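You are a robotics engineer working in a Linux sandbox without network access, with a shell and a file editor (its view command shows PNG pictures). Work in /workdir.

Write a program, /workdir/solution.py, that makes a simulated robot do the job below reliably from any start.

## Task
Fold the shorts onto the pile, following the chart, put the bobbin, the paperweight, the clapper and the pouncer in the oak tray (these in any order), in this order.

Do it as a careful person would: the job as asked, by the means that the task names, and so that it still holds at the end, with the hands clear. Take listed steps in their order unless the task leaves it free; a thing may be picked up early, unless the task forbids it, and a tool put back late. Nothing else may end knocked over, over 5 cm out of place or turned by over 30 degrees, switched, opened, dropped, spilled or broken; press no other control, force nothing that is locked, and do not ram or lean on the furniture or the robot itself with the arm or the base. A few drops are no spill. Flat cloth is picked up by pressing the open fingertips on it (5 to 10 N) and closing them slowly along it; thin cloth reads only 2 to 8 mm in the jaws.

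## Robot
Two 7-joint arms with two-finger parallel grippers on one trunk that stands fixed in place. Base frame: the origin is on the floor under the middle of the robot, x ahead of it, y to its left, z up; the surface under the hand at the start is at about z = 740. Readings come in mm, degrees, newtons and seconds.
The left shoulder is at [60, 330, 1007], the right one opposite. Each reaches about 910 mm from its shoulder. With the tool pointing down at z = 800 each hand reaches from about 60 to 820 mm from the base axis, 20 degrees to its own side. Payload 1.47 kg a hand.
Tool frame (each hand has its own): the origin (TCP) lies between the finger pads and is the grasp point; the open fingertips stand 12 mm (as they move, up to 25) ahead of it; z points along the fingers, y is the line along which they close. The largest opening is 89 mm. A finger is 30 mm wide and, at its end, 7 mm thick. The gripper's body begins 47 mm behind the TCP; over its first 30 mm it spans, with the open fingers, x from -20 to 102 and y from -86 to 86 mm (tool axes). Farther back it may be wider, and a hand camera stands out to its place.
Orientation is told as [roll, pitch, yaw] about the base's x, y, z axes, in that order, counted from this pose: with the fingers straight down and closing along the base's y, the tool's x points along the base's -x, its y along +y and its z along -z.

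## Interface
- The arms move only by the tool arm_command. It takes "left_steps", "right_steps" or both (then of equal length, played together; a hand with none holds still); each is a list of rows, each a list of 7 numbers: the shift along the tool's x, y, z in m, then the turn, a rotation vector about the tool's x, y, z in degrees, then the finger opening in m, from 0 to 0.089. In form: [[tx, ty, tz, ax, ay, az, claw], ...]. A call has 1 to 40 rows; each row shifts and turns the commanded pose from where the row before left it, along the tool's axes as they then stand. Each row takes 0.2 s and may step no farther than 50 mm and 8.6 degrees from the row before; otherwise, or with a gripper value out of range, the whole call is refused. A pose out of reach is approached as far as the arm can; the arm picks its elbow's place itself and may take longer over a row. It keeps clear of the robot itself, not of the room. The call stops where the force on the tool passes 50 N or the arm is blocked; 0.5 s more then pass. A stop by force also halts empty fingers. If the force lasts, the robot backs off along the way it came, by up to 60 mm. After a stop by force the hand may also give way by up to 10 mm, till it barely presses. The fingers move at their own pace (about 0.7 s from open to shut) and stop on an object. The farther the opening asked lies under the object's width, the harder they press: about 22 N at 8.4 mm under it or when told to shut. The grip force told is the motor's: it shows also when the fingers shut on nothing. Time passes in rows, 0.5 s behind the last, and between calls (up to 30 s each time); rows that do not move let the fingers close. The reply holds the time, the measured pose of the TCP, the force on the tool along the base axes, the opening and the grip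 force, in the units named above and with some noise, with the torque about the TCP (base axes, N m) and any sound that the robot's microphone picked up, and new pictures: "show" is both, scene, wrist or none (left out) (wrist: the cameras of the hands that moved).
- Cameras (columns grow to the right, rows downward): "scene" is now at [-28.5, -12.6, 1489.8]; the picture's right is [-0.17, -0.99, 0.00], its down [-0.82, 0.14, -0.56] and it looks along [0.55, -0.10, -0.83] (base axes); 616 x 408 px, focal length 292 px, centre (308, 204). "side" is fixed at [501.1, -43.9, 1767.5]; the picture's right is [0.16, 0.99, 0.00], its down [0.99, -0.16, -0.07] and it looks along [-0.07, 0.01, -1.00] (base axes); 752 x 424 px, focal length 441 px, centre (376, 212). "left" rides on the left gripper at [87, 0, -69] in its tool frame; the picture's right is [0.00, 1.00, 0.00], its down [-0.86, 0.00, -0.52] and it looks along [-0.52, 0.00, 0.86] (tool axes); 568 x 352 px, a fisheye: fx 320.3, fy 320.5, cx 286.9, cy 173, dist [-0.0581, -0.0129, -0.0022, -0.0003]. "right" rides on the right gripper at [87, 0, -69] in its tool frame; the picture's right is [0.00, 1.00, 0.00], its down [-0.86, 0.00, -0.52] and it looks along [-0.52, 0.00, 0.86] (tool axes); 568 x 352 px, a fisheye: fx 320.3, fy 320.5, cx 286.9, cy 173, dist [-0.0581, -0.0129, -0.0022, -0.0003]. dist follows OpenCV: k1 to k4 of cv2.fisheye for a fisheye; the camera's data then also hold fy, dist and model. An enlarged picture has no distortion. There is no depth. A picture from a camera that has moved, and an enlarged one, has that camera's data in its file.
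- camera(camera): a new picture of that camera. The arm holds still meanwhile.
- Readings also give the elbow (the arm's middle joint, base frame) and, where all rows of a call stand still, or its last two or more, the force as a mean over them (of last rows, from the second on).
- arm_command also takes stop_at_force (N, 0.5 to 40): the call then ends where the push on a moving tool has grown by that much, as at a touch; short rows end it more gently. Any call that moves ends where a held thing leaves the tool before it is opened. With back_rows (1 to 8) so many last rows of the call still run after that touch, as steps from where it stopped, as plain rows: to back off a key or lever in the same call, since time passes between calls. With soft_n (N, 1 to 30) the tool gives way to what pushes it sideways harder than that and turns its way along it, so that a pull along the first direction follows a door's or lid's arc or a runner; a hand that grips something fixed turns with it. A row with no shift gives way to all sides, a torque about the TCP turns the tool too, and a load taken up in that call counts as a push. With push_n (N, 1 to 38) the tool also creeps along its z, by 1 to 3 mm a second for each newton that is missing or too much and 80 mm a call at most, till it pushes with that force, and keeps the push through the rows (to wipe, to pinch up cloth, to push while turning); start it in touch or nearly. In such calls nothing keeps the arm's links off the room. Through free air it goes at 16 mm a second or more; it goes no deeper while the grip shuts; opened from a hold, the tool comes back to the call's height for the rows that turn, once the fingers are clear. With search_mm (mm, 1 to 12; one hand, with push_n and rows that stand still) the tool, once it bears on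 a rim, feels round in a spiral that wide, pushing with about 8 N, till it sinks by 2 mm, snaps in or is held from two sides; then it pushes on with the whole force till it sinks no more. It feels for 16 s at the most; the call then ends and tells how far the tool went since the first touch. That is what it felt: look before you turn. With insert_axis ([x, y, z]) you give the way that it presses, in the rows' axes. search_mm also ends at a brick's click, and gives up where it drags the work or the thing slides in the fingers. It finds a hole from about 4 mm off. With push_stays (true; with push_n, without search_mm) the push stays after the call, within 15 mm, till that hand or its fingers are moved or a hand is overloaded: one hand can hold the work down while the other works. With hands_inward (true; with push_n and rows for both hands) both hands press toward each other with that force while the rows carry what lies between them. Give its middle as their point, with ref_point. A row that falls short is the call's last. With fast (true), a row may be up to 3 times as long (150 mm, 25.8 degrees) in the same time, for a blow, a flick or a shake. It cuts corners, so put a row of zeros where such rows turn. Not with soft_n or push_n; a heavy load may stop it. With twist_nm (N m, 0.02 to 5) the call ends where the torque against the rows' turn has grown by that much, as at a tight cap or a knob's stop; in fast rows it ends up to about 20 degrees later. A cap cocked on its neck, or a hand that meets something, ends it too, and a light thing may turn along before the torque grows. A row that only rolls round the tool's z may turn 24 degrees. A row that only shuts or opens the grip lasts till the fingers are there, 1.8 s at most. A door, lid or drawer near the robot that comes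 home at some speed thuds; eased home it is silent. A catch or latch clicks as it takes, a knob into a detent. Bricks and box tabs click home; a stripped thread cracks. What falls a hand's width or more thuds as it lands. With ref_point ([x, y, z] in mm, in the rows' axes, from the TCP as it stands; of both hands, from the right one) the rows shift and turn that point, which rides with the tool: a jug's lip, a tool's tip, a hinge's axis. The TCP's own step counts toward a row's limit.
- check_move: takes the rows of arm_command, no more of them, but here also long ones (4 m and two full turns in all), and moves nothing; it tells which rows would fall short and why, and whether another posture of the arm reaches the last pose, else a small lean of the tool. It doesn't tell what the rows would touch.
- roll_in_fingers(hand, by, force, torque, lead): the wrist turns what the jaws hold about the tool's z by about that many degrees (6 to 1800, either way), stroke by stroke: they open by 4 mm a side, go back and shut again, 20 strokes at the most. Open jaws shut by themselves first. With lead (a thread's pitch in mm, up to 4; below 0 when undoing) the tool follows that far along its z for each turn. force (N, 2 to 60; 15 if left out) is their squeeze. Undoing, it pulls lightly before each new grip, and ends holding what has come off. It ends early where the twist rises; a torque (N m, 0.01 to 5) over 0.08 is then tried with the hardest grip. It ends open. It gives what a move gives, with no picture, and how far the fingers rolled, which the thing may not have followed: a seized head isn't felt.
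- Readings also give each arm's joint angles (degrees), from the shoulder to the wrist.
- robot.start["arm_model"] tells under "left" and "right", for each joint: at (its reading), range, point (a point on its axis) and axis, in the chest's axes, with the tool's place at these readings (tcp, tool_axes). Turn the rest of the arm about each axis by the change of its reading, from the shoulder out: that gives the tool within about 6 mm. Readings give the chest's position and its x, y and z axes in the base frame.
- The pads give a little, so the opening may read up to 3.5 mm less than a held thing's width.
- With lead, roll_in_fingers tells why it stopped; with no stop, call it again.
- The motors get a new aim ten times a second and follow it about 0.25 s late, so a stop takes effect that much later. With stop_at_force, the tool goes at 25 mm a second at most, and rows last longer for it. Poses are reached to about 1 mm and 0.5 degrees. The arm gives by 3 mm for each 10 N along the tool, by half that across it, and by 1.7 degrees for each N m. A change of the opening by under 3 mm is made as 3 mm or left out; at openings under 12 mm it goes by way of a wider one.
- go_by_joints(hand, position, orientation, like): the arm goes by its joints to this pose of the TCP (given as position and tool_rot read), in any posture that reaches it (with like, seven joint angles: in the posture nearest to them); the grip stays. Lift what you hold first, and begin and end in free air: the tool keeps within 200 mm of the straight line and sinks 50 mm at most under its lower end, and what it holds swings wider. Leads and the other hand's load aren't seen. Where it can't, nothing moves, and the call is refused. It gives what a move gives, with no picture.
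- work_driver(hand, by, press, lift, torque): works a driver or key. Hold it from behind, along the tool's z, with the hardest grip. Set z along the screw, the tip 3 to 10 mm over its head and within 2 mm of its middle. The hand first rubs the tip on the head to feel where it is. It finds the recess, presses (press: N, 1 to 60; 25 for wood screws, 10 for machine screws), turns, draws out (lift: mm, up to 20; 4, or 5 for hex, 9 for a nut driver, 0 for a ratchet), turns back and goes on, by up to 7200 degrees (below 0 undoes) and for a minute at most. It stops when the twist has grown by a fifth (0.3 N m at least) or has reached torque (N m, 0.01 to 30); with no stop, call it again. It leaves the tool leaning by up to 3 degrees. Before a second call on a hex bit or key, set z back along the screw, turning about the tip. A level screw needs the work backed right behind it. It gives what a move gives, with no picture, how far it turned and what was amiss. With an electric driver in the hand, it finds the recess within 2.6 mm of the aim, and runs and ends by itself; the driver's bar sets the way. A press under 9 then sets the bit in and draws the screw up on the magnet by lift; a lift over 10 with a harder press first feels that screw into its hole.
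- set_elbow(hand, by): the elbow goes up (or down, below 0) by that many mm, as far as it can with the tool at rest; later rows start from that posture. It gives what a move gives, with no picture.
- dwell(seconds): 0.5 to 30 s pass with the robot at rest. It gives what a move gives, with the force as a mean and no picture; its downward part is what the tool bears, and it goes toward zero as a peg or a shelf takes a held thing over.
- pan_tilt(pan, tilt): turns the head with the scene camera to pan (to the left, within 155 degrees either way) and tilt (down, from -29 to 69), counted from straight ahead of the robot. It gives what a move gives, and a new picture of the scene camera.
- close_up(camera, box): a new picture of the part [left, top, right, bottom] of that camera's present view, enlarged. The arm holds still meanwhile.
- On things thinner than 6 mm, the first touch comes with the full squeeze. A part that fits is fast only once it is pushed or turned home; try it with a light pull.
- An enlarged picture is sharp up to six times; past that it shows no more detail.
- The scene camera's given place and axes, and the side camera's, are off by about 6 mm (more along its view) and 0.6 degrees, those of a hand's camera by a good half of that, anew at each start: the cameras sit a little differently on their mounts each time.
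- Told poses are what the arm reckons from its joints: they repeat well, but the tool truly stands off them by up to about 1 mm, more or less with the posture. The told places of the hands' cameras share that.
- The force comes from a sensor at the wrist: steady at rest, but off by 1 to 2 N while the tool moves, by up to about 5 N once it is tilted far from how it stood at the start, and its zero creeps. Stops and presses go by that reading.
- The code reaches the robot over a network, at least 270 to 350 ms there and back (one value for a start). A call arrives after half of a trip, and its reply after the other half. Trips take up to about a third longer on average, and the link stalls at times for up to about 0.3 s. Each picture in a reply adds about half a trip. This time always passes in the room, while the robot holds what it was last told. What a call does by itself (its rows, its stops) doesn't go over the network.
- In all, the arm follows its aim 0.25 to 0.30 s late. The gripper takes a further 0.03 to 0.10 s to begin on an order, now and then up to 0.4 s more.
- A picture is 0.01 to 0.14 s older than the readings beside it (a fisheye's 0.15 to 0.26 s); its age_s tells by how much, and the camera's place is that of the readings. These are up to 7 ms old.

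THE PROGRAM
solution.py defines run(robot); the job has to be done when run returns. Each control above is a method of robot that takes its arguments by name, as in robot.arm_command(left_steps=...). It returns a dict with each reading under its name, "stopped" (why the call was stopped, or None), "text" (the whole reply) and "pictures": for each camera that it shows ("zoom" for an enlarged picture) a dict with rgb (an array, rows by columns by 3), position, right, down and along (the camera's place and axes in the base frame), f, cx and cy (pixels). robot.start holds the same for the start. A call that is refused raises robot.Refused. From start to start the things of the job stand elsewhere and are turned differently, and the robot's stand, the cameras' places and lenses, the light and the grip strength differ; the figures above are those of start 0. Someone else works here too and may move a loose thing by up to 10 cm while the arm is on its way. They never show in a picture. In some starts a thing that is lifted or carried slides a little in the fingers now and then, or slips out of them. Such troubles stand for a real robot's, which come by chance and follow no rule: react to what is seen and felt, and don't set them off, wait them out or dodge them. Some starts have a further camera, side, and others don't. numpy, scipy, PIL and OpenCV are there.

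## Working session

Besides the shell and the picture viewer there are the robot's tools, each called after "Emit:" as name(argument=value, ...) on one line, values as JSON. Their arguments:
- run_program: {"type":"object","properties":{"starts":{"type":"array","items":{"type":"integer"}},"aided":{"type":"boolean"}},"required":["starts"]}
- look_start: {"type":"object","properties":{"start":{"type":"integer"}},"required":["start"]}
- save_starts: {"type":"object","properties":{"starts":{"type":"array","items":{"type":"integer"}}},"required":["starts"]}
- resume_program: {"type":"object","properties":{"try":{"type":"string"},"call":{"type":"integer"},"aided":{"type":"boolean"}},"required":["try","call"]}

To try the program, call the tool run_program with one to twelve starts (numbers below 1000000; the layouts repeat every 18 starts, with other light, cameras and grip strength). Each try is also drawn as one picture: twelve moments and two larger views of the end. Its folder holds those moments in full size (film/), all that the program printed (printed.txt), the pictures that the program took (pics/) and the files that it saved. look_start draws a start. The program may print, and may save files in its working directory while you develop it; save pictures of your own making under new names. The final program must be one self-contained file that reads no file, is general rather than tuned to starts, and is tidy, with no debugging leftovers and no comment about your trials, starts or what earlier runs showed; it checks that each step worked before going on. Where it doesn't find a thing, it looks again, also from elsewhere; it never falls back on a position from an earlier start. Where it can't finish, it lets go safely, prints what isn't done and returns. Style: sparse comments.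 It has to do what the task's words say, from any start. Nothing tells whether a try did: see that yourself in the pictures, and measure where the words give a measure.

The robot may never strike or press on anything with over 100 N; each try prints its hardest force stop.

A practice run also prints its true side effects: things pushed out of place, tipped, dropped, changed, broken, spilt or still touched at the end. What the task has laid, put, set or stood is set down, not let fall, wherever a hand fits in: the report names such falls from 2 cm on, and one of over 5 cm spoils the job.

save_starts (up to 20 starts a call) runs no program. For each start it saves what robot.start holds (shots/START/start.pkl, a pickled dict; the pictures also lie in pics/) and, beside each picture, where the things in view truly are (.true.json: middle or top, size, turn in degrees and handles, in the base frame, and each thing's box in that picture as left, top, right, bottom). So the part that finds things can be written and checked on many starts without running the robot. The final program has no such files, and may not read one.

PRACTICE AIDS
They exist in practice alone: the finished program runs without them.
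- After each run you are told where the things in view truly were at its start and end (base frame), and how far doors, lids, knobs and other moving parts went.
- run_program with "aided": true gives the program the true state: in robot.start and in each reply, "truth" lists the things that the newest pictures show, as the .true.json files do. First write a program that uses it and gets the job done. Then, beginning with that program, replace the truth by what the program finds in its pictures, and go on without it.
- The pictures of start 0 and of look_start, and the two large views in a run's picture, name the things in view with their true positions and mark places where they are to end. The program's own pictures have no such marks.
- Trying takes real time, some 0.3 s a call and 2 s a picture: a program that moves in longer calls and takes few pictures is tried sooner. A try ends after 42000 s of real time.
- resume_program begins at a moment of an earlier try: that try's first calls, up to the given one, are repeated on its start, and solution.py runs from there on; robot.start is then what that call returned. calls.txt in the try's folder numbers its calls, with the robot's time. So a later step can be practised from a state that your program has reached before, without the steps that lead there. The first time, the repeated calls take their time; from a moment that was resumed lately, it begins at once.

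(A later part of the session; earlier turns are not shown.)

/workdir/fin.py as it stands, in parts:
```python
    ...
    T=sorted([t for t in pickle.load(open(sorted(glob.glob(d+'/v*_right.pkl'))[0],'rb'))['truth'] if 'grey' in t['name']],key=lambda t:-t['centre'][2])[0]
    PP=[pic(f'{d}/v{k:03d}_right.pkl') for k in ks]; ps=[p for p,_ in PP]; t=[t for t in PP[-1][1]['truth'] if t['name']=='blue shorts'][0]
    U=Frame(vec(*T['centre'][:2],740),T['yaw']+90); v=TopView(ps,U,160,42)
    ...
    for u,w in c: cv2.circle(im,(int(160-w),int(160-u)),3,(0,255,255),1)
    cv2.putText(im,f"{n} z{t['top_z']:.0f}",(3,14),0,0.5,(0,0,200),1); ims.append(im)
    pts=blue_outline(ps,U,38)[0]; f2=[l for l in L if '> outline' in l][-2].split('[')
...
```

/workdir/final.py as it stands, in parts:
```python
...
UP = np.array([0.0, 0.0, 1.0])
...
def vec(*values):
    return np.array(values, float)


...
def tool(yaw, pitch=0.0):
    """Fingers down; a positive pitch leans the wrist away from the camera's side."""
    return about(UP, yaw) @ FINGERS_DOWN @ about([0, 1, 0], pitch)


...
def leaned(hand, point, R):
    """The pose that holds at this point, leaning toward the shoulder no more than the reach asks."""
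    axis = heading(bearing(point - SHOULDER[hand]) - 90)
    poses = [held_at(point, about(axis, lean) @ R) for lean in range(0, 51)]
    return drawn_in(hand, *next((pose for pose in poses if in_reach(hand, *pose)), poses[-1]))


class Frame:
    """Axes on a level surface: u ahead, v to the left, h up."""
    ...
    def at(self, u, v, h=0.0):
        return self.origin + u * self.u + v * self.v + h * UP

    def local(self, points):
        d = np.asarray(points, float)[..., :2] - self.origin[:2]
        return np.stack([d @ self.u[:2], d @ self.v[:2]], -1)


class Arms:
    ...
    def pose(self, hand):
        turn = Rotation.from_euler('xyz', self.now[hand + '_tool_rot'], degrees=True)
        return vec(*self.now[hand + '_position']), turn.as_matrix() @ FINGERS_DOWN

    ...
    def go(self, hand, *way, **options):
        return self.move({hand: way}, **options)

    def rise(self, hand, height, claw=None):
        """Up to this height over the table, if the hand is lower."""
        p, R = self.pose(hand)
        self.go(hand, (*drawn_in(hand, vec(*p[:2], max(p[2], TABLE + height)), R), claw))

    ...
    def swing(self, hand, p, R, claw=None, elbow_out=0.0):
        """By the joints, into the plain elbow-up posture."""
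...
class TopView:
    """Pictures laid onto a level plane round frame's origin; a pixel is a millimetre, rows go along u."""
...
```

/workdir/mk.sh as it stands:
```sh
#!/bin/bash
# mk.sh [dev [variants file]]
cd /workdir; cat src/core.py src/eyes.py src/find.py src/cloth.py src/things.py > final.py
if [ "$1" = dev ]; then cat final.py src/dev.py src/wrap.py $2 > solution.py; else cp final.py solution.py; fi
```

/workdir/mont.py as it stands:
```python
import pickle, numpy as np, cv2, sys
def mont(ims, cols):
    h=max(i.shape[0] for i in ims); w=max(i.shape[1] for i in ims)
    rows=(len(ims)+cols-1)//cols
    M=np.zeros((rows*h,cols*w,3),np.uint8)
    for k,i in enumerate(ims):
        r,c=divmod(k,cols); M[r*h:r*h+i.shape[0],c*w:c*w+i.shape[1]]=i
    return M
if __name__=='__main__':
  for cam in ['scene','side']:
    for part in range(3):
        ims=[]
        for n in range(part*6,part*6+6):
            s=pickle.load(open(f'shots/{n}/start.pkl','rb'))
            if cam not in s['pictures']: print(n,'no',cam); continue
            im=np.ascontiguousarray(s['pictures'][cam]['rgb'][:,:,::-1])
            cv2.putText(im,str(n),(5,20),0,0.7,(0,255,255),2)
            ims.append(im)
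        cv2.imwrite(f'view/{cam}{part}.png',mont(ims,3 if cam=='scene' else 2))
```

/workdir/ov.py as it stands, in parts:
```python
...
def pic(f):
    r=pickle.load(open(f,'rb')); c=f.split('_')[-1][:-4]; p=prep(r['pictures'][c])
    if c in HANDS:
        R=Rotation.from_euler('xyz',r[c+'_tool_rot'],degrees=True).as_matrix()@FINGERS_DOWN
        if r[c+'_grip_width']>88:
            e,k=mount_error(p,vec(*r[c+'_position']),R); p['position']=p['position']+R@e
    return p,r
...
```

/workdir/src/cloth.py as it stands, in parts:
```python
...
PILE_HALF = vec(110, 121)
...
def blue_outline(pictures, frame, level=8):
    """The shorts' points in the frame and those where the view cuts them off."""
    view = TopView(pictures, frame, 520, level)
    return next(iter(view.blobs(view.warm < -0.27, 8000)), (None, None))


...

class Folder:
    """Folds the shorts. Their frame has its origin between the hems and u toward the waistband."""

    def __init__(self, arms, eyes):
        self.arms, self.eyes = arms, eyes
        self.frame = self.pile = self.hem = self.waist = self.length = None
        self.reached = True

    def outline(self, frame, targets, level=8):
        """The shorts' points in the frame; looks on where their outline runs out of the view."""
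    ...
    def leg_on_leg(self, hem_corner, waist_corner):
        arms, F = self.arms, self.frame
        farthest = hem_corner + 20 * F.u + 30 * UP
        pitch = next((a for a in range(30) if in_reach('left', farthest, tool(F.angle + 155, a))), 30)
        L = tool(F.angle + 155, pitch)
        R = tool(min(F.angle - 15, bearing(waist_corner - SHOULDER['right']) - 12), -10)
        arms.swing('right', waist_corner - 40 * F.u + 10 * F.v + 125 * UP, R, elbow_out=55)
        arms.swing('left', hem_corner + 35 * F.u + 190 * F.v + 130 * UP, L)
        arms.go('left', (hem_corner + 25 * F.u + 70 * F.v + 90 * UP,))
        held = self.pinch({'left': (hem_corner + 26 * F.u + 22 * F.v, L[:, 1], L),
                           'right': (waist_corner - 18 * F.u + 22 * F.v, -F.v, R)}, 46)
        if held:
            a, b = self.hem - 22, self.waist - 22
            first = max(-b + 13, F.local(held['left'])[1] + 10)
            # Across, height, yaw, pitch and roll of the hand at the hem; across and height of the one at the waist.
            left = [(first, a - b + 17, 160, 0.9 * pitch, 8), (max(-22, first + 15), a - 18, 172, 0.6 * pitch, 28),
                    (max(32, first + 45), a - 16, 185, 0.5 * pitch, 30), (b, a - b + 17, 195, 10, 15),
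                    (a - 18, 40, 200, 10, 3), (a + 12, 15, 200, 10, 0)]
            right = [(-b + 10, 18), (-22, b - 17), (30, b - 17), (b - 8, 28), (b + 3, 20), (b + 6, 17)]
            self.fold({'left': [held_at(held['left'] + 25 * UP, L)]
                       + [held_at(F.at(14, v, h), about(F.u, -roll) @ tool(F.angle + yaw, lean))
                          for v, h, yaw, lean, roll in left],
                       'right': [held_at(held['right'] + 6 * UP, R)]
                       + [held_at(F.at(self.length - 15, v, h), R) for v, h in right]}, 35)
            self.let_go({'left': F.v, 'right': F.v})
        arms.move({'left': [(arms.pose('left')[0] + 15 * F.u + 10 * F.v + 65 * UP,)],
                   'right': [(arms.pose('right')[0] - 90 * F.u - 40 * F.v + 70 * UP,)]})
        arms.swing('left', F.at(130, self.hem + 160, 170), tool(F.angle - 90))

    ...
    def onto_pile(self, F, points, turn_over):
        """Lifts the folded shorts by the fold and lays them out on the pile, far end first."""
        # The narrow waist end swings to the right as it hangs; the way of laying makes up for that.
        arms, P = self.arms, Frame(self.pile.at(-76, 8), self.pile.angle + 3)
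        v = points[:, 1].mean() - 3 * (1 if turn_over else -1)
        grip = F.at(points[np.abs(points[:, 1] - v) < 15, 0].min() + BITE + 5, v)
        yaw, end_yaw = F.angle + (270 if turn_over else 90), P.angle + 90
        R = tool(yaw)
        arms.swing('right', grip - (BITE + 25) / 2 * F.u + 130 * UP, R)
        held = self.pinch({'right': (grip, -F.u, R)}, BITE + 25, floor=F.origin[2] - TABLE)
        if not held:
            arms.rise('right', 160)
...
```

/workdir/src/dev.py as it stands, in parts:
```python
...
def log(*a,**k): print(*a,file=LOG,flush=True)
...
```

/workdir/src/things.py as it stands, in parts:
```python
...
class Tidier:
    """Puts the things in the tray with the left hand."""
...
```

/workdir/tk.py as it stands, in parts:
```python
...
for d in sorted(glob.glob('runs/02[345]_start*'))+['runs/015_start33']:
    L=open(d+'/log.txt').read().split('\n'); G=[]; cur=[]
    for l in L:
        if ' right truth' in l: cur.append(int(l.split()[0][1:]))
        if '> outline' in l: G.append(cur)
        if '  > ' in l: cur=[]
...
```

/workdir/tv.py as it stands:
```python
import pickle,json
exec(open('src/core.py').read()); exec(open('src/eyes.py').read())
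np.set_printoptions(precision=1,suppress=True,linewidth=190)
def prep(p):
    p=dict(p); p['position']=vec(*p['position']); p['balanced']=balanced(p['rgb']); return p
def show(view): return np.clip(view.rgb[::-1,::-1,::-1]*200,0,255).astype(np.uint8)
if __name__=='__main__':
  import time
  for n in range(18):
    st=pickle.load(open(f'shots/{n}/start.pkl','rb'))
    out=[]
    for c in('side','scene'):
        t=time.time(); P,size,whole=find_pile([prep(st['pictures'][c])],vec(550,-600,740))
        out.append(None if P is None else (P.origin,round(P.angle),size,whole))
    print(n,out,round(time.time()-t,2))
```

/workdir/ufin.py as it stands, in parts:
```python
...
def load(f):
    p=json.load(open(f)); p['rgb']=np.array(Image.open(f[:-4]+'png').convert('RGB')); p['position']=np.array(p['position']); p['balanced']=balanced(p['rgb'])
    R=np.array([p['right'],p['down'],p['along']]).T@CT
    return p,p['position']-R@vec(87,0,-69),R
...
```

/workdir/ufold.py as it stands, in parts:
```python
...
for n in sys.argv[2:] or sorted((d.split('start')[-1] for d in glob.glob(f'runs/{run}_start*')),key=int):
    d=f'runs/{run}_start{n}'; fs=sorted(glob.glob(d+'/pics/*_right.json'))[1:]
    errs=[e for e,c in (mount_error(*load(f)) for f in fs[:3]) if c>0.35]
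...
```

View /workdir/view/s.png

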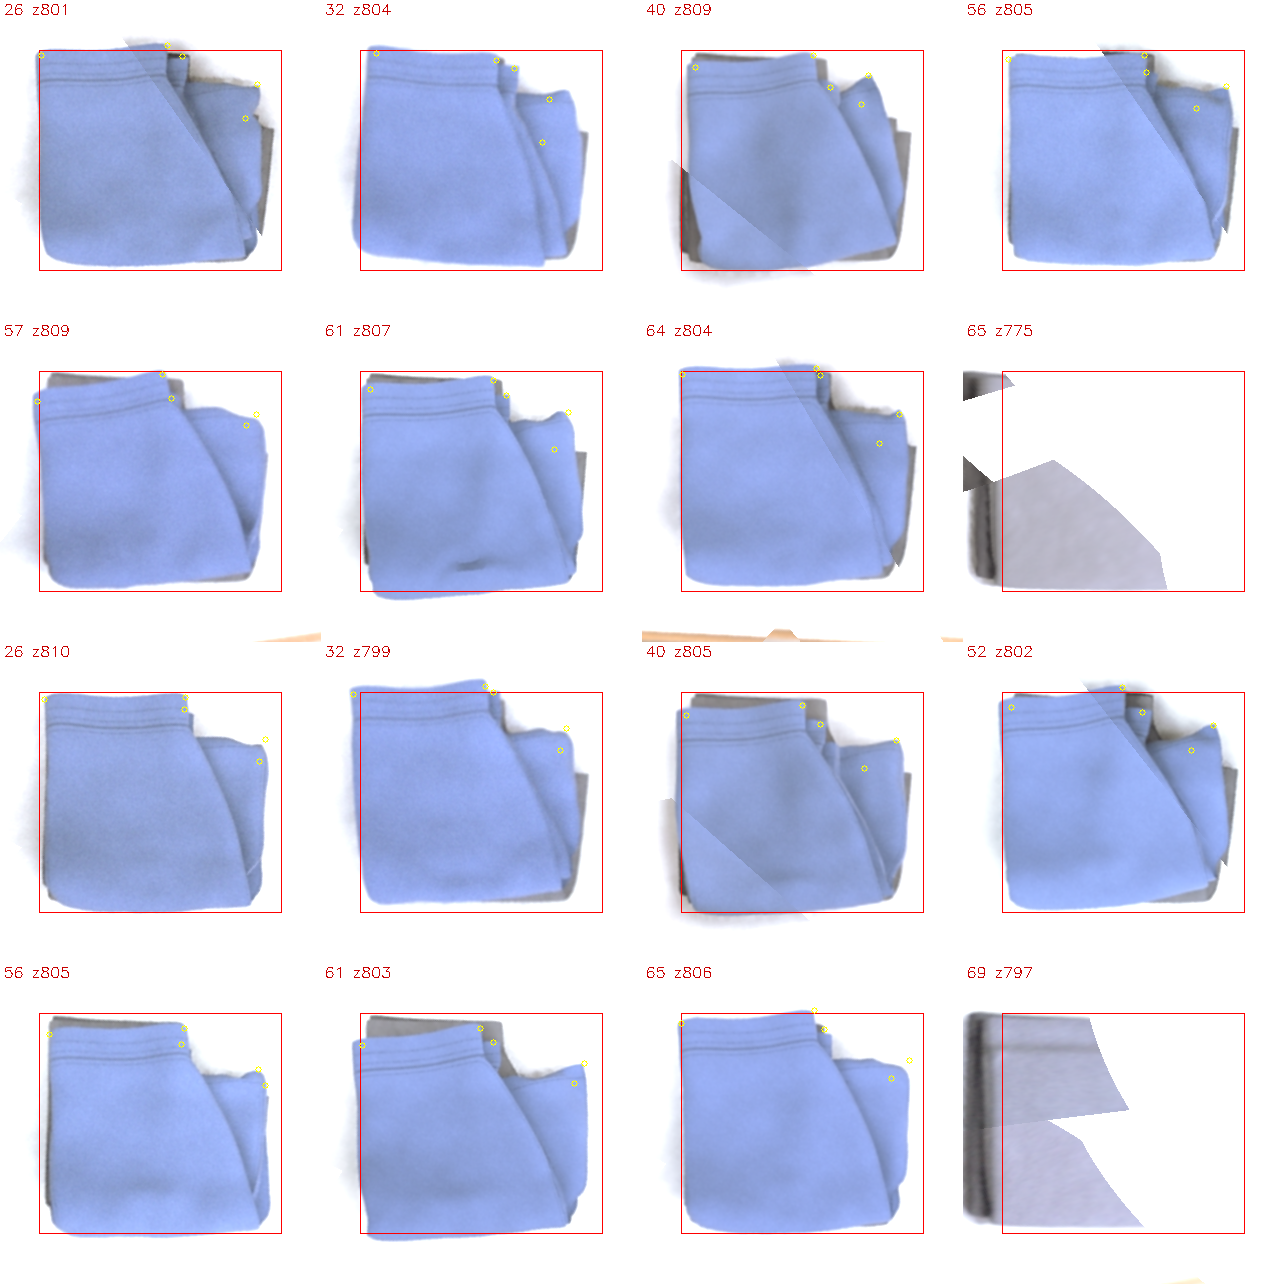

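```bash
cd /workdir && cp final.py final_028.py && cp src/cloth.py src/cloth_028.py.bak && cat src/v.py src/wrap.py; cat tc.py; python3 tc.py 024; python3 tc.py 025
```

```text
# practice only: cloth alone; in some starts the first laying is put off on purpose
Tidier.put_in_tray=lambda s:None
OFF=None
VAR={72:dict(OFF=(10,38)),74:dict(OFF=(-36,-5)),77:dict(OFF=(15,-32))}
_op=Folder.onto_pile
def op(self,F,points,turn_over):
    P=self.pile
    if OFF and turn_over: self.pile=Frame(P.at(*OFF),P.angle)
    r=_op(self,F,points,turn_over); self.pile=P; log('  > onto_pile',r); return r
Folder.onto_pile=op

_run=run; _locate=locate
VAR={}
def run(robot):
    import os
    n=globals().get('n',None) if 'Fake' in globals() else int(os.getcwd().split('start')[-1])
    globals().update(VAR.get(n,{})); log('VAR',VAR.get(n))
    spy=Spy(robot)
    def locate(pictures,kind,near,half,others=()):
        name=next(k for k,v in [*KINDS.items(),*TIPPED.items()] if v is kind)
        s,F=_locate(pictures,kind,near,half,others); t=spy.truth.get(name)
        log('  locate',name+'*'*(kind is not KINDS[name]),F.origin[:2],f'a={F.angle:.0f} s={s:.2f} seen=1',*(['err',F.origin[:2]-t['centre'][:2],round(wrap(F.angle-t['yaw']-90*(name=='pouncer'),180)),'tilt',t.get('tilt'),t.get('foot_top_z')] if t else []))
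        return s,F
    globals()['locate']=locate
    def logged(cls,name,show):
        f=getattr(cls,'_'+name,None) or getattr(cls,name); setattr(cls,'_'+name,f)
        def g(self,*a,**k):
            r=f(self,*a,**k); log('  >',name,*show(self,a,r)); return r
        setattr(cls,name,g)
    logged(Folder,'outline',lambda s,a,r:(r.min(0),r.max(0),r.mean(0),len(r),np.array([corner(r,w) for w in((-1,1),(-1,-1),(1,1),(1,-1))]).astype(int).tolist(),round(box(r)[1],1)))
    logged(Folder,'find_pile',lambda s,a,r:(s.pile.origin,round(s.pile.angle,1),[spy.truth.get('folded grey shorts1',{}).get(k) for k in('centre','yaw')]))
    logged(Folder,'measure',lambda s,a,r:(s.frame.origin,np.array([s.frame.angle,s.hem,s.waist,s.length])))
    logged(Folder,'stack',lambda s,a,r:(misfit(r),np.ptp(r,axis=0)))
    logged(Tidier,'free_spot',lambda s,a,r:(a[0],s.places[TRAY].local(r.origin)))
    logged(Tidier,'set_down',lambda s,a,r:(r,))
    logged(Tidier,'pull_clear',lambda s,a,r:(a[0],))
    logged(Tidier,'move_to_tray',lambda s,a,r:(a[0],sorted(s.put)))
    _run(spy); log('END')
import sys,glob,pickle,numpy as np
np.set_printoptions(precision=0,suppress=True,linewidth=200)
run=sys.argv[1]
def loc(p,o,a):
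    d=np.array(p,float)[...,:2]-o[:2]; a=np.radians(a); return np.stack([d@[np.cos(a),np.sin(a)],d@[-np.sin(a),np.cos(a)]],-1)
for d in sorted(glob.glob(f'runs/{run}_start*')):
    S=[];
    for f in sorted(glob.glob(d+'/v*_right.pkl')):
        r=pickle.load(open(f,'rb'))
        for t in r['truth']:
            if t['name']=='blue shorts' and (not S or t['centre']!=S[-1]['centre']): S.append(t)
            if 'grey' in t['name'] and t['centre'][2]>755 and len(S)<=1: G=t
    o=np.mean(S[0]['own_corners'][:2],0); P=np.array(G['centre']); a=G['yaw']+90
    f1=[t for t in S if t['lies_open']>0.42][-1]; f2=[t for t in S if t['centre'][1]>-400][-1]; e=S[-1]
    I=lambda x:str(np.round(x).astype(int).tolist()).replace(', ',',')
    c=loc(e['corners'],P,a); h=loc(e['own_corners'],P,a); allp=np.r_[c,h]
    print(d[-2:],'f1',I(loc(f1['own_corners'][:2],o,0)),'f2',I(loc(f2['own_corners'][:2],o,0)),'end',I(c),'hem',I(h[:2]),'size',I(np.ptp(allp,axis=0)),'mid',I((allp.min(0)+allp.max(0))/2),G['size'][:2])
26 f1 [[0,242],[7,229]] f2 [[283,243],[345,234]] end [[-95,106],[-86,-96],[76,-98],[104,124]] hem [[41,-85],[76,-98]] size [210,222] mid [10,13] [242.0, 219.0]
32 f1 [[2,247],[5,265]] f2 [[313,252],[329,267]] end [[-93,113],[-95,-86],[65,-88],[108,112]] hem [[18,-62],[60,-69]] size [204,201] mid [7,13] [242.0, 219.0]
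40 f1 [[1,244],[-1,241]] f2 [[321,249],[362,251]] end [[-82,-91],[85,-67],[94,115],[-106,96]] hem [[55,-59],[85,-67]] size [211,206] mid [-1,12] [242.0, 219.0]
56 f1 [[1,245],[4,223]] f2 [[320,231],[354,237]] end [[-95,98],[-93,-89],[74,-104],[101,114]] hem [[51,-74],[74,-104]] size [199,218] mid [5,5] [242.0, 219.0]
57 f1 [[0,245],[9,237]] f2 [[327,256],[348,253]] end [[-87,-92],[65,-101],[82,128],[-101,96]] hem [[55,-86],[67,-97]] size [208,230] mid [3,14] [242.0, 219.0]
61 f1 [[0,241],[-3,232]] f2 [[299,243],[345,251]] end [[-112,107],[-91,-97],[69,-88],[92,117]] hem [[32,-73],[69,-88]] size [213,214] mid [-5,10] [242.0, 219.0]
64 f1 [[0,244],[4,243]] f2 [[331,255],[356,258]] end [[-100,113],[-95,-78],[67,-98],[107,121]] hem [[37,-77],[67,-98]] size [213,218] mid [6,11] [242.0, 219.0]
65 f1 [[0,241],[-16,-139]] f2 [[0,241],[-16,-139]] end [[-217,268],[148,271],[151,565],[-215,648]] hem [[-215,648],[-217,268]] size [369,380] mid [-33,458] [242.0, 219.0]
26 f1 [[1,244],[3,225]] f2 [[316,237],[339,231]] end [[-101,99],[-100,-90],[62,-105],[102,116]] hem [[41,-99],[62,-105]] size [205,221] mid [2,5] [242.0, 219.0]
32 f1 [[0,242],[5,229]] f2 [[322,246],[348,248]] end [[-102,106],[-78,-90],[73,-86],[109,130]] hem [[52,-80],[73,-86]] size [217,220] mid [7,20] [242.0, 219.0]
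40 f1 [[1,244],[3,238]] f2 [[323,252],[348,262]] end [[-89,-90],[59,-99],[88,125],[-107,109]] hem [[34,-62],[62,-95]] size [203,224] mid [-5,13] [242.0, 219.0]
52 f1 [[0,243],[6,235]] f2 [[325,249],[351,246]] end [[-104,107],[-73,-93],[77,-91],[96,124]] hem [[52,-69],[77,-91]] size [218,217] mid [5,15] [242.0, 219.0]
56 f1 [[1,243],[3,220]] f2 [[316,227],[345,219]] end [[-102,100],[-92,-108],[48,-107],[92,109]] hem [[38,-105],[54,-99]] size [197,218] mid [-4,0] [242.0, 219.0]
61 f1 [[2,246],[0,245]] f2 [[308,240],[334,257]] end [[-109,108],[-91,-96],[59,-103],[79,126]] hem [[40,-93],[59,-103]] size [203,229] mid [-7,12] [242.0, 219.0]
65 f1 [[1,246],[0,243]] f2 [[293,237],[327,248]] end [[-98,101],[-84,-99],[63,-108],[101,122]] hem [[44,-90],[63,-108]] size [210,229] mid [7,7] [242.0, 219.0]
69 f1 [[10,254],[5,129]] f2 [[10,254],[5,129]] end [[-252,515],[55,323],[101,593],[-271,639]] hem [[-271,639],[-252,515]] size [372,316] mid [-85,481] [242.0, 219.0]
```

```bash
cd /workdir && python3 - <<'E'
def rep(s,a,b):
    assert s.count(a)==1,a
    return s.replace(a,b)
s=open('src/cloth.py').read()
s=rep(s,"(a - 18, 40, 200, 10, 3), (a + 12, 15, 200, 10, 0)]","(a - 16, 40, 200, 10, 3), (a + 15, 15, 200, 10, 0)]")
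s=rep(s,"(b - 8, 28), (b + 3, 20), (b + 6, 17)]","(b - 12, 30), (b - 4, 21), (b - 2, 17)]")
s=rep(s,"self.pile.at(-76, 8)","self.pile.at(-76, 6)")
open('src/cloth.py','w').write(s)
E
cat > src/v2.py <<'E'
# practice only: cloth alone, then a trial pull at the leg flap
Tidier.put_in_tray=lambda s:None
_fo=Folder.fold_onto_pile
def fo(self):
    _fo(self)
    arms,P=self.arms,self.pile
    laid=self.outline(P,[(0,0)])
    edge=laid[np.abs(laid[:,0]-15)<20,1].min()
    shift=float(np.clip(edge+PILE_HALF[1]-2,6,20))
    p,R=leaned('right',P.at(15,edge+26,50),tool(P.angle+180))
    arms.swing('right',p+60*UP,R,10)
    arms.go('right',(p-20*UP,R))
    arms.go('right',(p-56*UP,),stop_at_force=2.5)
    q=arms.pose('right')[0]; log('  flap',edge,shift,q-p)
    arms.go('right',(q-shift*P.v,),step=5)
    arms.go('right',(q-shift*P.v+10*UP,),(q-shift*P.v+50*UP,))
    arms.rise('right',160)
    self.outline(P,[(0,0)])
Folder.fold_onto_pile=fo
E
./mk.sh dev src/v2.py; timeout 300 python3 tf.py 4 9 | tail
```

```text
4 [ 403. -250.] t 222 calls 92 gap 149 39 y 343 22 J7 152 [] 
9 [ 403. -250.] t 219 calls 91 gap 149 39 y 343 22 J7 149 [] 
```

Emit:
run_program(starts=[112,113,114,116,117,120,121,122,123,125], aided=true)

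```text
start 112: the program ran to its end; ended at 208 s after 106 calls; force stops 0; side effects: none; picture: runs/029_start112/film.png
truly, at the start (base frame, mm): blue shorts middle [584.0, -250.0, 743.0], its own corners (two of the hem, then the upper outer ends) [[403.0, -10.0, 748.0], [403.0, -490.0, 748.0], [767.0, -397.0, 748.0], [766.0, -105.0, 752.0]], the middle of its top edge [767.0, -250.0, 742.0], 100% lying open; bobbin middle [463.0, 47.0, 760.0], turned -86.0 degrees; hem tray top [742.0, 126.0, 744.0], turned -79.0 degrees; paperweight middle [511.0, 117.0, 758.0], turned 116.0 degrees; clapper middle [550.0, 228.0, 756.0], turned -106.0 degrees; pouncer middle [555.0, 22.0, 753.0], turned -65.0 degrees; oak tray middle [742.0, 126.0, 752.0], turned -79.0 degrees
truly, at the end (base frame, mm): blue shorts middle [710.0, -661.0, 781.0], its own corners (two of the hem, then the upper outer ends) [[716.0, -769.0, 772.0], [712.0, -795.0, 752.0], [789.0, -745.0, 770.0], [796.0, -749.0, 787.0]], the middle of its top edge [857.0, -623.0, 784.0], 32% lying open; bobbin middle [463.0, 47.0, 760.0], turned -86.0 degrees; hem tray top [742.0, 126.0, 744.0], turned -79.0 degrees; paperweight middle [511.0, 117.0, 758.0], turned 116.0 degrees; clapper middle [550.0, 228.0, 756.0], turned -106.0 degrees; pouncer middle [555.0, 22.0, 753.0], turned -65.0 degrees; oak tray middle [742.0, 126.0, 752.0], turned -79.0 degrees

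start 113: the program ran to its end; ended at 202 s after 105 calls; force stops 0; side effects: none; picture: runs/029_start113/film.png
truly, at the start (base frame, mm): blue shorts middle [434.0, -200.0, 743.0], its own corners (two of the hem, then the upper outer ends) [[253.0, 40.0, 748.0], [253.0, -440.0, 748.0], [617.0, -348.0, 748.0], [616.0, -55.0, 752.0]], the middle of its top edge [617.0, -200.0, 742.0], 100% lying open; bobbin middle [433.0, 58.0, 760.0], turned 95.0 degrees; hem tray top [587.0, 152.0, 744.0], turned -102.0 degrees; paperweight middle [354.0, 246.0, 758.0], turned -18.0 degrees; clapper middle [276.0, 143.0, 756.0], turned -56.0 degrees; pouncer middle [278.0, 247.0, 753.0], turned -2.0 degrees; oak tray middle [587.0, 152.0, 752.0], turned -102.0 degrees
truly, at the end (base frame, mm): blue shorts middle [535.0, -540.0, 781.0], its own corners (two of the hem, then the upper outer ends) [[578.0, -646.0, 772.0], [601.0, -659.0, 770.0], [647.0, -574.0, 769.0], [654.0, -571.0, 785.0]], the middle of its top edge [648.0, -434.0, 787.0], 32% lying open; bobbin middle [433.0, 58.0, 760.0], turned 95.0 degrees; hem tray top [587.0, 152.0, 744.0], turned -102.0 degrees; paperweight middle [354.0, 246.0, 758.0], turned -18.0 degrees; clapper middle [276.0, 143.0, 756.0], turned -56.0 degrees; pouncer middle [278.0, 247.0, 753.0], turned -2.0 degrees; oak tray middle [587.0, 152.0, 752.0], turned -102.0 degrees; folded grey shorts middle [535.0, -554.0, 763.0], turned -87.0 degrees; folded grey shorts middle [531.0, -555.0, 747.0], turned -89.0 degrees; folding chart middle [808.0, -287.0, 873.0], turned -89.0 degrees

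start 114: the program ran to its end; ended at 199 s after 101 calls; force stops 0; side effects: none; picture: runs/029_start114/film.png
truly, at the start (base frame, mm): blue shorts middle [484.0, -100.0, 743.0], its own corners (two of the hem, then the upper outer ends) [[303.0, 140.0, 748.0], [303.0, -340.0, 748.0], [667.0, -248.0, 748.0], [666.0, 45.0, 752.0]], the middle of its top edge [667.0, -100.0, 742.0], 100% lying open; bobbin middle [385.0, 346.0, 760.0], turned -13.0 degrees; hem tray top [636.0, 225.0, 744.0], turned 13.0 degrees; paperweight middle [486.0, 402.0, 758.0], turned -41.0 degrees; clapper middle [315.0, 399.0, 756.0], turned 79.0 degrees; pouncer middle [443.0, 270.0, 753.0], turned 169.0 degrees
truly, at the end (base frame, mm): blue shorts middle [477.0, -498.0, 780.0], its own corners (two of the hem, then the upper outer ends) [[548.0, -604.0, 772.0], [565.0, -613.0, 765.0], [583.0, -518.0, 772.0], [586.0, -520.0, 790.0]], the middle of its top edge [569.0, -379.0, 783.0], 31% lying open; bobbin middle [385.0, 346.0, 760.0], turned -13.0 degrees; hem tray top [636.0, 225.0, 744.0], turned 13.0 degrees; paperweight middle [486.0, 402.0, 758.0], turned -41.0 degrees; clapper middle [315.0, 399.0, 756.0], turned 79.0 degrees; pouncer middle [443.0, 270.0, 753.0], turned 169.0 degrees; folded grey shorts middle [490.0, -506.0, 763.0], turned -81.0 degrees; folded grey shorts middle [488.0, -503.0, 747.0], turned -84.0 degrees; oak tray middle [636.0, 225.0, 752.0], turned 13.0 degrees; folding chart middle [841.0, -208.0, 873.0], turned -93.0 degrees

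start 116: the program ran to its end; ended at 199 s after 97 calls; force stops 0; side effects: none; picture: runs/029_start116/film.png
truly, at the start (base frame, mm): blue shorts middle [534.0, -250.0, 743.0], its own corners (two of the hem, then the upper outer ends) [[353.0, -10.0, 748.0], [353.0, -490.0, 748.0], [717.0, -398.0, 748.0], [716.0, -105.0, 752.0]], the middle of its top edge [717.0, -250.0, 742.0], 100% lying open; bobbin middle [368.0, 228.0, 760.0], turned -150.0 degrees; hem tray top [629.0, 81.0, 744.0], turned -102.0 degrees; paperweight middle [459.0, 57.0, 758.0], turned -20.0 degrees; clapper middle [413.0, 149.0, 756.0], turned 168.0 degrees; pouncer middle [473.0, 280.0, 753.0], turned 14.0 degrees; oak tray middle [629.0, 81.0, 752.0], turned -102.0 degrees
truly, at the end (base frame, mm): blue shorts middle [568.0, -617.0, 780.0], its own corners (two of the hem, then the upper outer ends) [[628.0, -722.0, 767.0], [641.0, -726.0, 765.0], [666.0, -649.0, 772.0], [690.0, -648.0, 783.0]], the middle of its top edge [676.0, -509.0, 782.0], 32% lying open; bobbin middle [368.0, 228.0, 760.0], turned -150.0 degrees; hem tray top [629.0, 84.0, 744.0], turned -102.0 degrees; paperweight middle [459.0, 57.0, 758.0], turned -20.0 degrees; clapper middle [413.0, 149.0, 756.0], turned 168.0 degrees; pouncer middle [473.0, 280.0, 753.0], turned 14.0 degrees; oak tray middle [629.0, 84.0, 752.0], turned -102.0 degrees; folded grey shorts middle [569.0, -623.0, 763.0], turned -88.0 degrees; folded grey shorts middle [565.0, -623.0, 747.0], turned -91.0 degrees

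start 117: the program ran to its end; ended at 204 s after 103 calls; force stops 0; side effects: none; picture: runs/029_start117/film.png
truly, at the start (base frame, mm): blue shorts middle [584.0, -250.0, 743.0], its own corners (two of the hem, then the upper outer ends) [[403.0, -10.0, 748.0], [403.0, -490.0, 748.0], [767.0, -397.0, 748.0], [766.0, -105.0, 752.0]], the middle of its top edge [767.0, -250.0, 742.0], 100% lying open; bobbin middle [615.0, 217.0, 760.0], turned 84.0 degrees; hem tray top [758.0, 95.0, 744.0], turned -101.0 degrees; paperweight middle [543.0, 128.0, 758.0], turned -93.0 degrees; clapper middle [431.0, 162.0, 756.0], turned 104.0 degrees; pouncer middle [498.0, 23.0, 753.0], turned -18.0 degrees; oak tray middle [758.0, 95.0, 752.0], turned -101.0 degrees
truly, at the end (base frame, mm): blue shorts middle [611.0, -660.0, 782.0], its own corners (two of the hem, then the upper outer ends) [[709.0, -716.0, 773.0], [733.0, -728.0, 774.0], [715.0, -642.0, 772.0], [730.0, -626.0, 789.0]], the middle of its top edge [651.0, -516.0, 776.0], 31% lying open; bobbin middle [615.0, 217.0, 760.0], turned 84.0 degrees; hem tray top [758.0, 95.0, 744.0], turned -101.0 degrees; paperweight middle [543.0, 128.0, 758.0], turned -93.0 degrees; clapper middle [431.0, 162.0, 756.0], turned 104.0 degrees; pouncer middle [498.0, 23.0, 753.0], turned -18.0 degrees

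start 120: the program ran to its end; ended at 223 s after 109 calls; force stops 0; side effects: none; picture: runs/029_start120/film.png
truly, at the start (base frame, mm): blue shorts middle [484.0, -150.0, 743.0], its own corners (two of the hem, then the upper outer ends) [[303.0, 90.0, 748.0], [303.0, -390.0, 748.0], [667.0, -298.0, 748.0], [666.0, -5.0, 752.0]], the middle of its top edge [667.0, -150.0, 742.0], 100% lying open; bobbin middle [428.0, 168.0, 760.0], turned 57.0 degrees; hem tray top [564.0, 184.0, 744.0], turned -85.0 degrees; paperweight middle [382.0, 360.0, 758.0], turned 8.0 degrees; clapper middle [321.0, 244.0, 756.0], turned -81.0 degrees; pouncer middle [571.0, 337.0, 753.0], turned 71.0 degrees; oak tray middle [564.0, 184.0, 752.0], turned -85.0 degrees
truly, at the end (base frame, mm): blue shorts middle [560.0, -539.0, 781.0], its own corners (two of the hem, then the upper outer ends) [[585.0, -655.0, 772.0], [588.0, -672.0, 765.0], [649.0, -597.0, 772.0], [672.0, -593.0, 790.0]], the middle of its top edge [688.0, -466.0, 773.0], 32% lying open; bobbin middle [428.0, 168.0, 760.0], turned 57.0 degrees; hem tray top [564.0, 184.0, 744.0], turned -85.0 degrees; paperweight middle [382.0, 360.0, 758.0], turned 8.0 degrees; clapper middle [321.0, 244.0, 756.0], turned -81.0 degrees; pouncer middle [571.0, 337.0, 753.0], turned 71.0 degrees; oak tray middle [564.0, 184.0, 752.0], turned -85.0 degrees; folded grey shorts middle [568.0, -551.0, 763.0], turned -105.0 degrees; folded grey shorts middle [570.0, -535.0, 747.0], turned -107.0 degrees

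start 121: the program ran to its end; ended at 194 s after 101 calls; force stops 0; side effects: none; picture: runs/029_start121/film.png
truly, at the start (base frame, mm): blue shorts middle [434.0, -150.0, 743.0], its own corners (two of the hem, then the upper outer ends) [[253.0, 90.0, 748.0], [253.0, -390.0, 748.0], [617.0, -298.0, 748.0], [616.0, -5.0, 752.0]], the middle of its top edge [617.0, -150.0, 742.0], 100% lying open; bobbin middle [333.0, 326.0, 760.0], turned 126.0 degrees; hem tray top [509.0, 187.0, 744.0], turned -107.0 degrees; paperweight middle [256.0, 205.0, 758.0], turned 108.0 degrees; clapper middle [367.0, 164.0, 756.0], turned 81.0 degrees; pouncer middle [541.0, 386.0, 753.0], turned 0.0 degrees; oak tray middle [509.0, 187.0, 752.0], turned -107.0 degrees; folding chart middle [767.0, -269.0, 873.0], turned -91.0 degrees
truly, at the end (base frame, mm): blue shorts middle [438.0, -545.0, 781.0], its own corners (two of the hem, then the upper outer ends) [[499.0, -650.0, 772.0], [521.0, -655.0, 775.0], [552.0, -552.0, 774.0], [562.0, -555.0, 790.0]], the middle of its top edge [532.0, -417.0, 782.0], 32% lying open; bobbin middle [333.0, 326.0, 760.0], turned 126.0 degrees; hem tray top [509.0, 187.0, 744.0], turned -107.0 degrees; paperweight middle [256.0, 205.0, 758.0], turned 108.0 degrees; clapper middle [367.0, 164.0, 756.0], turned 81.0 degrees; pouncer middle [541.0, 386.0, 753.0], turned 0.0 degrees; oak tray middle [509.0, 187.0, 752.0], turned -107.0 degrees; folded grey shorts middle [456.0, -561.0, 763.0], turned -86.0 degrees; folded grey shorts middle [453.0, -561.0, 747.0], turned -88.0 degrees; folding chart middle [767.0, -269.0, 873.0], turned -91.0 degrees

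start 122: the program ran to its end; ended at 196 s after 97 calls; force stops 0; side effects: none; picture: runs/029_start122/film.png
truly, at the start (base frame, mm): blue shorts middle [534.0, -250.0, 743.0], its own corners (two of the hem, then the upper outer ends) [[353.0, -10.0, 748.0], [353.0, -490.0, 748.0], [717.0, -397.0, 748.0], [716.0, -105.0, 752.0]], the middle of its top edge [717.0, -250.0, 742.0], 100% lying open; bobbin middle [480.0, 61.0, 760.0], turned -96.0 degrees; hem tray top [725.0, 102.0, 744.0], turned -107.0 degrees; paperweight middle [358.0, 254.0, 758.0], turned 132.0 degrees; clapper middle [459.0, 148.0, 756.0], turned -2.0 degrees; pouncer middle [582.0, 20.0, 753.0], turned -110.0 degrees; oak tray middle [725.0, 102.0, 752.0], turned -107.0 degrees
truly, at the end (base frame, mm): blue shorts middle [607.0, -647.0, 781.0], its own corners (two of the hem, then the upper outer ends) [[672.0, -731.0, 772.0], [693.0, -755.0, 763.0], [710.0, -675.0, 772.0], [729.0, -666.0, 789.0]], the middle of its top edge [704.0, -539.0, 774.0], 31% lying open; bobbin middle [480.0, 61.0, 760.0], turned -96.0 degrees; hem tray top [725.0, 102.0, 744.0], turned -107.0 degrees; paperweight middle [358.0, 254.0, 758.0], turned 132.0 degrees; clapper middle [459.0, 148.0, 756.0], turned -2.0 degrees; pouncer middle [582.0, 20.0, 753.0], turned -110.0 degrees; oak tray middle [725.0, 102.0, 752.0], turned -107.0 degrees

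start 123: the program ran to its end; ended at 197 s after 95 calls; force stops 0; side effects: none; picture: runs/029_start123/film.png
truly, at the start (base frame, mm): blue shorts middle [484.0, -300.0, 743.0], its own corners (two of the hem, then the upper outer ends) [[303.0, -60.0, 748.0], [303.0, -540.0, 748.0], [667.0, -448.0, 748.0], [666.0, -155.0, 752.0]], the middle of its top edge [667.0, -300.0, 742.0], 100% lying open; bobbin middle [400.0, 245.0, 760.0], turned 10.0 degrees; hem tray top [581.0, 76.0, 744.0], turned -92.0 degrees; paperweight middle [421.0, 136.0, 758.0], turned 8.0 degrees; clapper middle [344.0, 58.0, 756.0], turned 87.0 degrees; pouncer middle [410.0, -30.0, 753.0], turned -77.0 degrees; oak tray middle [581.0, 76.0, 752.0], turned -92.0 degrees; folding chart middle [801.0, -224.0, 873.0], turned -85.0 degrees
truly, at the end (base frame, mm): blue shorts middle [441.0, -720.0, 781.0], its own corners (two of the hem, then the upper outer ends) [[469.0, -838.0, 772.0], [486.0, -856.0, 774.0], [515.0, -789.0, 772.0], [528.0, -796.0, 788.0]], the middle of its top edge [571.0, -661.0, 780.0], 30% lying open; bobbin middle [400.0, 245.0, 760.0], turned 10.0 degrees; hem tray top [581.0, 76.0, 744.0], turned -92.0 degrees; paperweight middle [421.0, 136.0, 758.0], turned 8.0 degrees; clapper middle [344.0, 58.0, 756.0], turned 87.0 degrees; pouncer middle [410.0, -30.0, 753.0], turned -77.0 degrees; oak tray middle [581.0, 76.0, 752.0], turned -92.0 degrees; folding chart middle [801.0, -224.0, 873.0], turned -85.0 degrees

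start 125: the program ran to its end; ended at 195 s after 99 calls; force stops 0; side effects: none; picture: runs/029_start125/film.png
truly, at the start (base frame, mm): blue shorts middle [584.0, -250.0, 743.0], its own corners (two of the hem, then the upper outer ends) [[403.0, -10.0, 748.0], [403.0, -490.0, 748.0], [767.0, -397.0, 748.0], [766.0, -105.0, 752.0]], the middle of its top edge [767.0, -250.0, 742.0], 100% lying open; bobbin middle [580.0, 242.0, 760.0], turned -87.0 degrees; hem tray top [799.0, 97.0, 744.0], turned -89.0 degrees; paperweight middle [536.0, 143.0, 758.0], turned -105.0 degrees; clapper middle [420.0, 171.0, 756.0], turned -97.0 degrees; pouncer middle [505.0, 46.0, 753.0], turned 131.0 degrees
truly, at the end (base frame, mm): blue shorts middle [695.0, -629.0, 781.0], its own corners (two of the hem, then the upper outer ends) [[762.0, -721.0, 772.0], [776.0, -734.0, 767.0], [798.0, -656.0, 772.0], [816.0, -649.0, 793.0]], the middle of its top edge [794.0, -523.0, 774.0], 31% lying open; bobbin middle [580.0, 242.0, 760.0], turned -87.0 degrees; hem tray top [799.0, 97.0, 744.0], turned -89.0 degrees; paperweight middle [536.0, 143.0, 758.0], turned -105.0 degrees; clapper middle [420.0, 171.0, 756.0], turned -97.0 degrees; pouncer middle [505.0, 46.0, 753.0], turned 131.0 degrees
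```

```bash
cd /workdir; cat > fin2.py <<'E'
import sys,glob,re
from ov import *
exec(open('src/cloth.py').read().split('class Folder')[0])
run=sys.argv[1]; ims=[]
for n in sys.argv[2:] or sorted((d.split('start')[-1] for d in glob.glob(f'runs/{run}_start*')),key=int):
    d=f'runs/{run}_start{n}'; L=open(d+'/log.txt').read().split('\n')
    T=sorted([t for t in pickle.load(open(sorted(glob.glob(d+'/v*_right.pkl'))[0],'rb'))['truth'] if 'grey' in t['name']],key=lambda t:-t['centre'][2])[0]
    U=Frame(vec(*T['centre'][:2],740),T['yaw']+90); O=[k for k,l in enumerate(L) if '> outline' in l]; out=[]
    for j,i in ((O[-3],O[-2]),(O[-2],O[-1])):
        ks=[int(l.split()[0][1:]) for l in L[j:i] if ' right truth' in l]
        PP=[pic(f'{d}/v{k:03d}_right.pkl') for k in ks]; ps=[p for p,_ in PP]; t=[t for t in PP[-1][1]['truth'] if t['name']=='blue shorts'][0]
        v=TopView(ps,U,150,42)
        im=np.clip(v.rgb[::-1,::-1,::-1]**0.75*300,0,255).astype(np.uint8).copy()
        cv2.rectangle(im,(150-121,150-110),(150+121,150+110),(0,0,255),1)
        for u,w in U.local(t['own_corners']+[t['neck']]): cv2.circle(im,(int(150-w),int(150-u)),3,(0,255,255),1)
        cv2.putText(im,f"{n} z{t['top_z']:.0f}",(3,14),0,0.5,(0,0,200),1); ims.append(im)
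        pts=blue_outline(ps,U,38)[0]; out+=[pts.min(0)+PILE_HALF,pts.max(0)-PILE_HALF,np.ptp(pts,axis=0),t['top_z'],'|']
    print(n,*out,*[l for l in L if 'flap' in l],open(d+'/printed.txt').read()[-100:].strip())
cv2.imwrite('view/s.png',mont(ims,4))
E
python3 fin2.py 029
```

```text
112 [4. 8.] [11. -6.] [227. 228.] 797.0 | [5. 6.] [11. -6.] [226. 230.] 798.0 |   flap -113.0 6.0 [  0.8   0.2 -39.5] 
113 [ 4. 12.] [11. -2.] [227. 228.] 800.0 | [5. 9.] [10. -2.] [225. 231.] 801.0 |   flap -111.0 8.0 [ -0.   -0.2 -41.8] 
114 [-1.  4.] [-6. -5.] [215. 233.] 805.0 | [-1.  3.] [-6. -5.] [215. 234.] 805.0 |   flap -119.0 6.0 [  0.6   0.2 -42.6] 
116 [4. 5.] [ 12. -12.] [228. 225.] 798.0 | [3. 5.] [ 12. -13.] [229. 224.] 799.0 |   flap -116.0 6.0 [  0.4  -0.2 -42.7] 
117 [-2. 18.] [7. 7.] [229. 231.] 803.0 | [-2. 13.] [7. 6.] [229. 235.] 802.0 |   flap -106.0 13.0 [  0.6   0.1 -41. ] 
120 [0. 3.] [ 2. -2.] [222. 237.] 802.0 | [-1.  1.] [ 1. -3.] [222. 238.] 802.0 |   flap -119.0 6.0 [  0.7  -0.2 -42.1] 
121 [-11.  12.] [ 3. 18.] [234. 248.] 802.0 | [-11.  10.] [ 2. 18.] [233. 250.] 800.0 |   flap -112.0 7.0 [  0.6   0.5 -42. ] 
122 [ 3. 12.] [ 9. -8.] [226. 222.] 804.0 | [4. 9.] [10. -9.] [226. 224.] 805.0 |   flap -107.0 12.0 [  0.7  -1.2 -41.1] 
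123 [-8. -2.] [ -3. -16.] [225. 228.] 815.0 | [-9. -4.] [ -4. -16.] [225. 230.] 815.0 |   flap -125.0 6.0 [  0.1   0.2 -41.8] 
125 [-5. 18.] [9. 5.] [234. 229.] 802.0 | [-6. 15.] [7. 3.] [233. 230.] 801.0 |   flap -107.0 12.0 [  0.6  -0.3 -40.4] 
```

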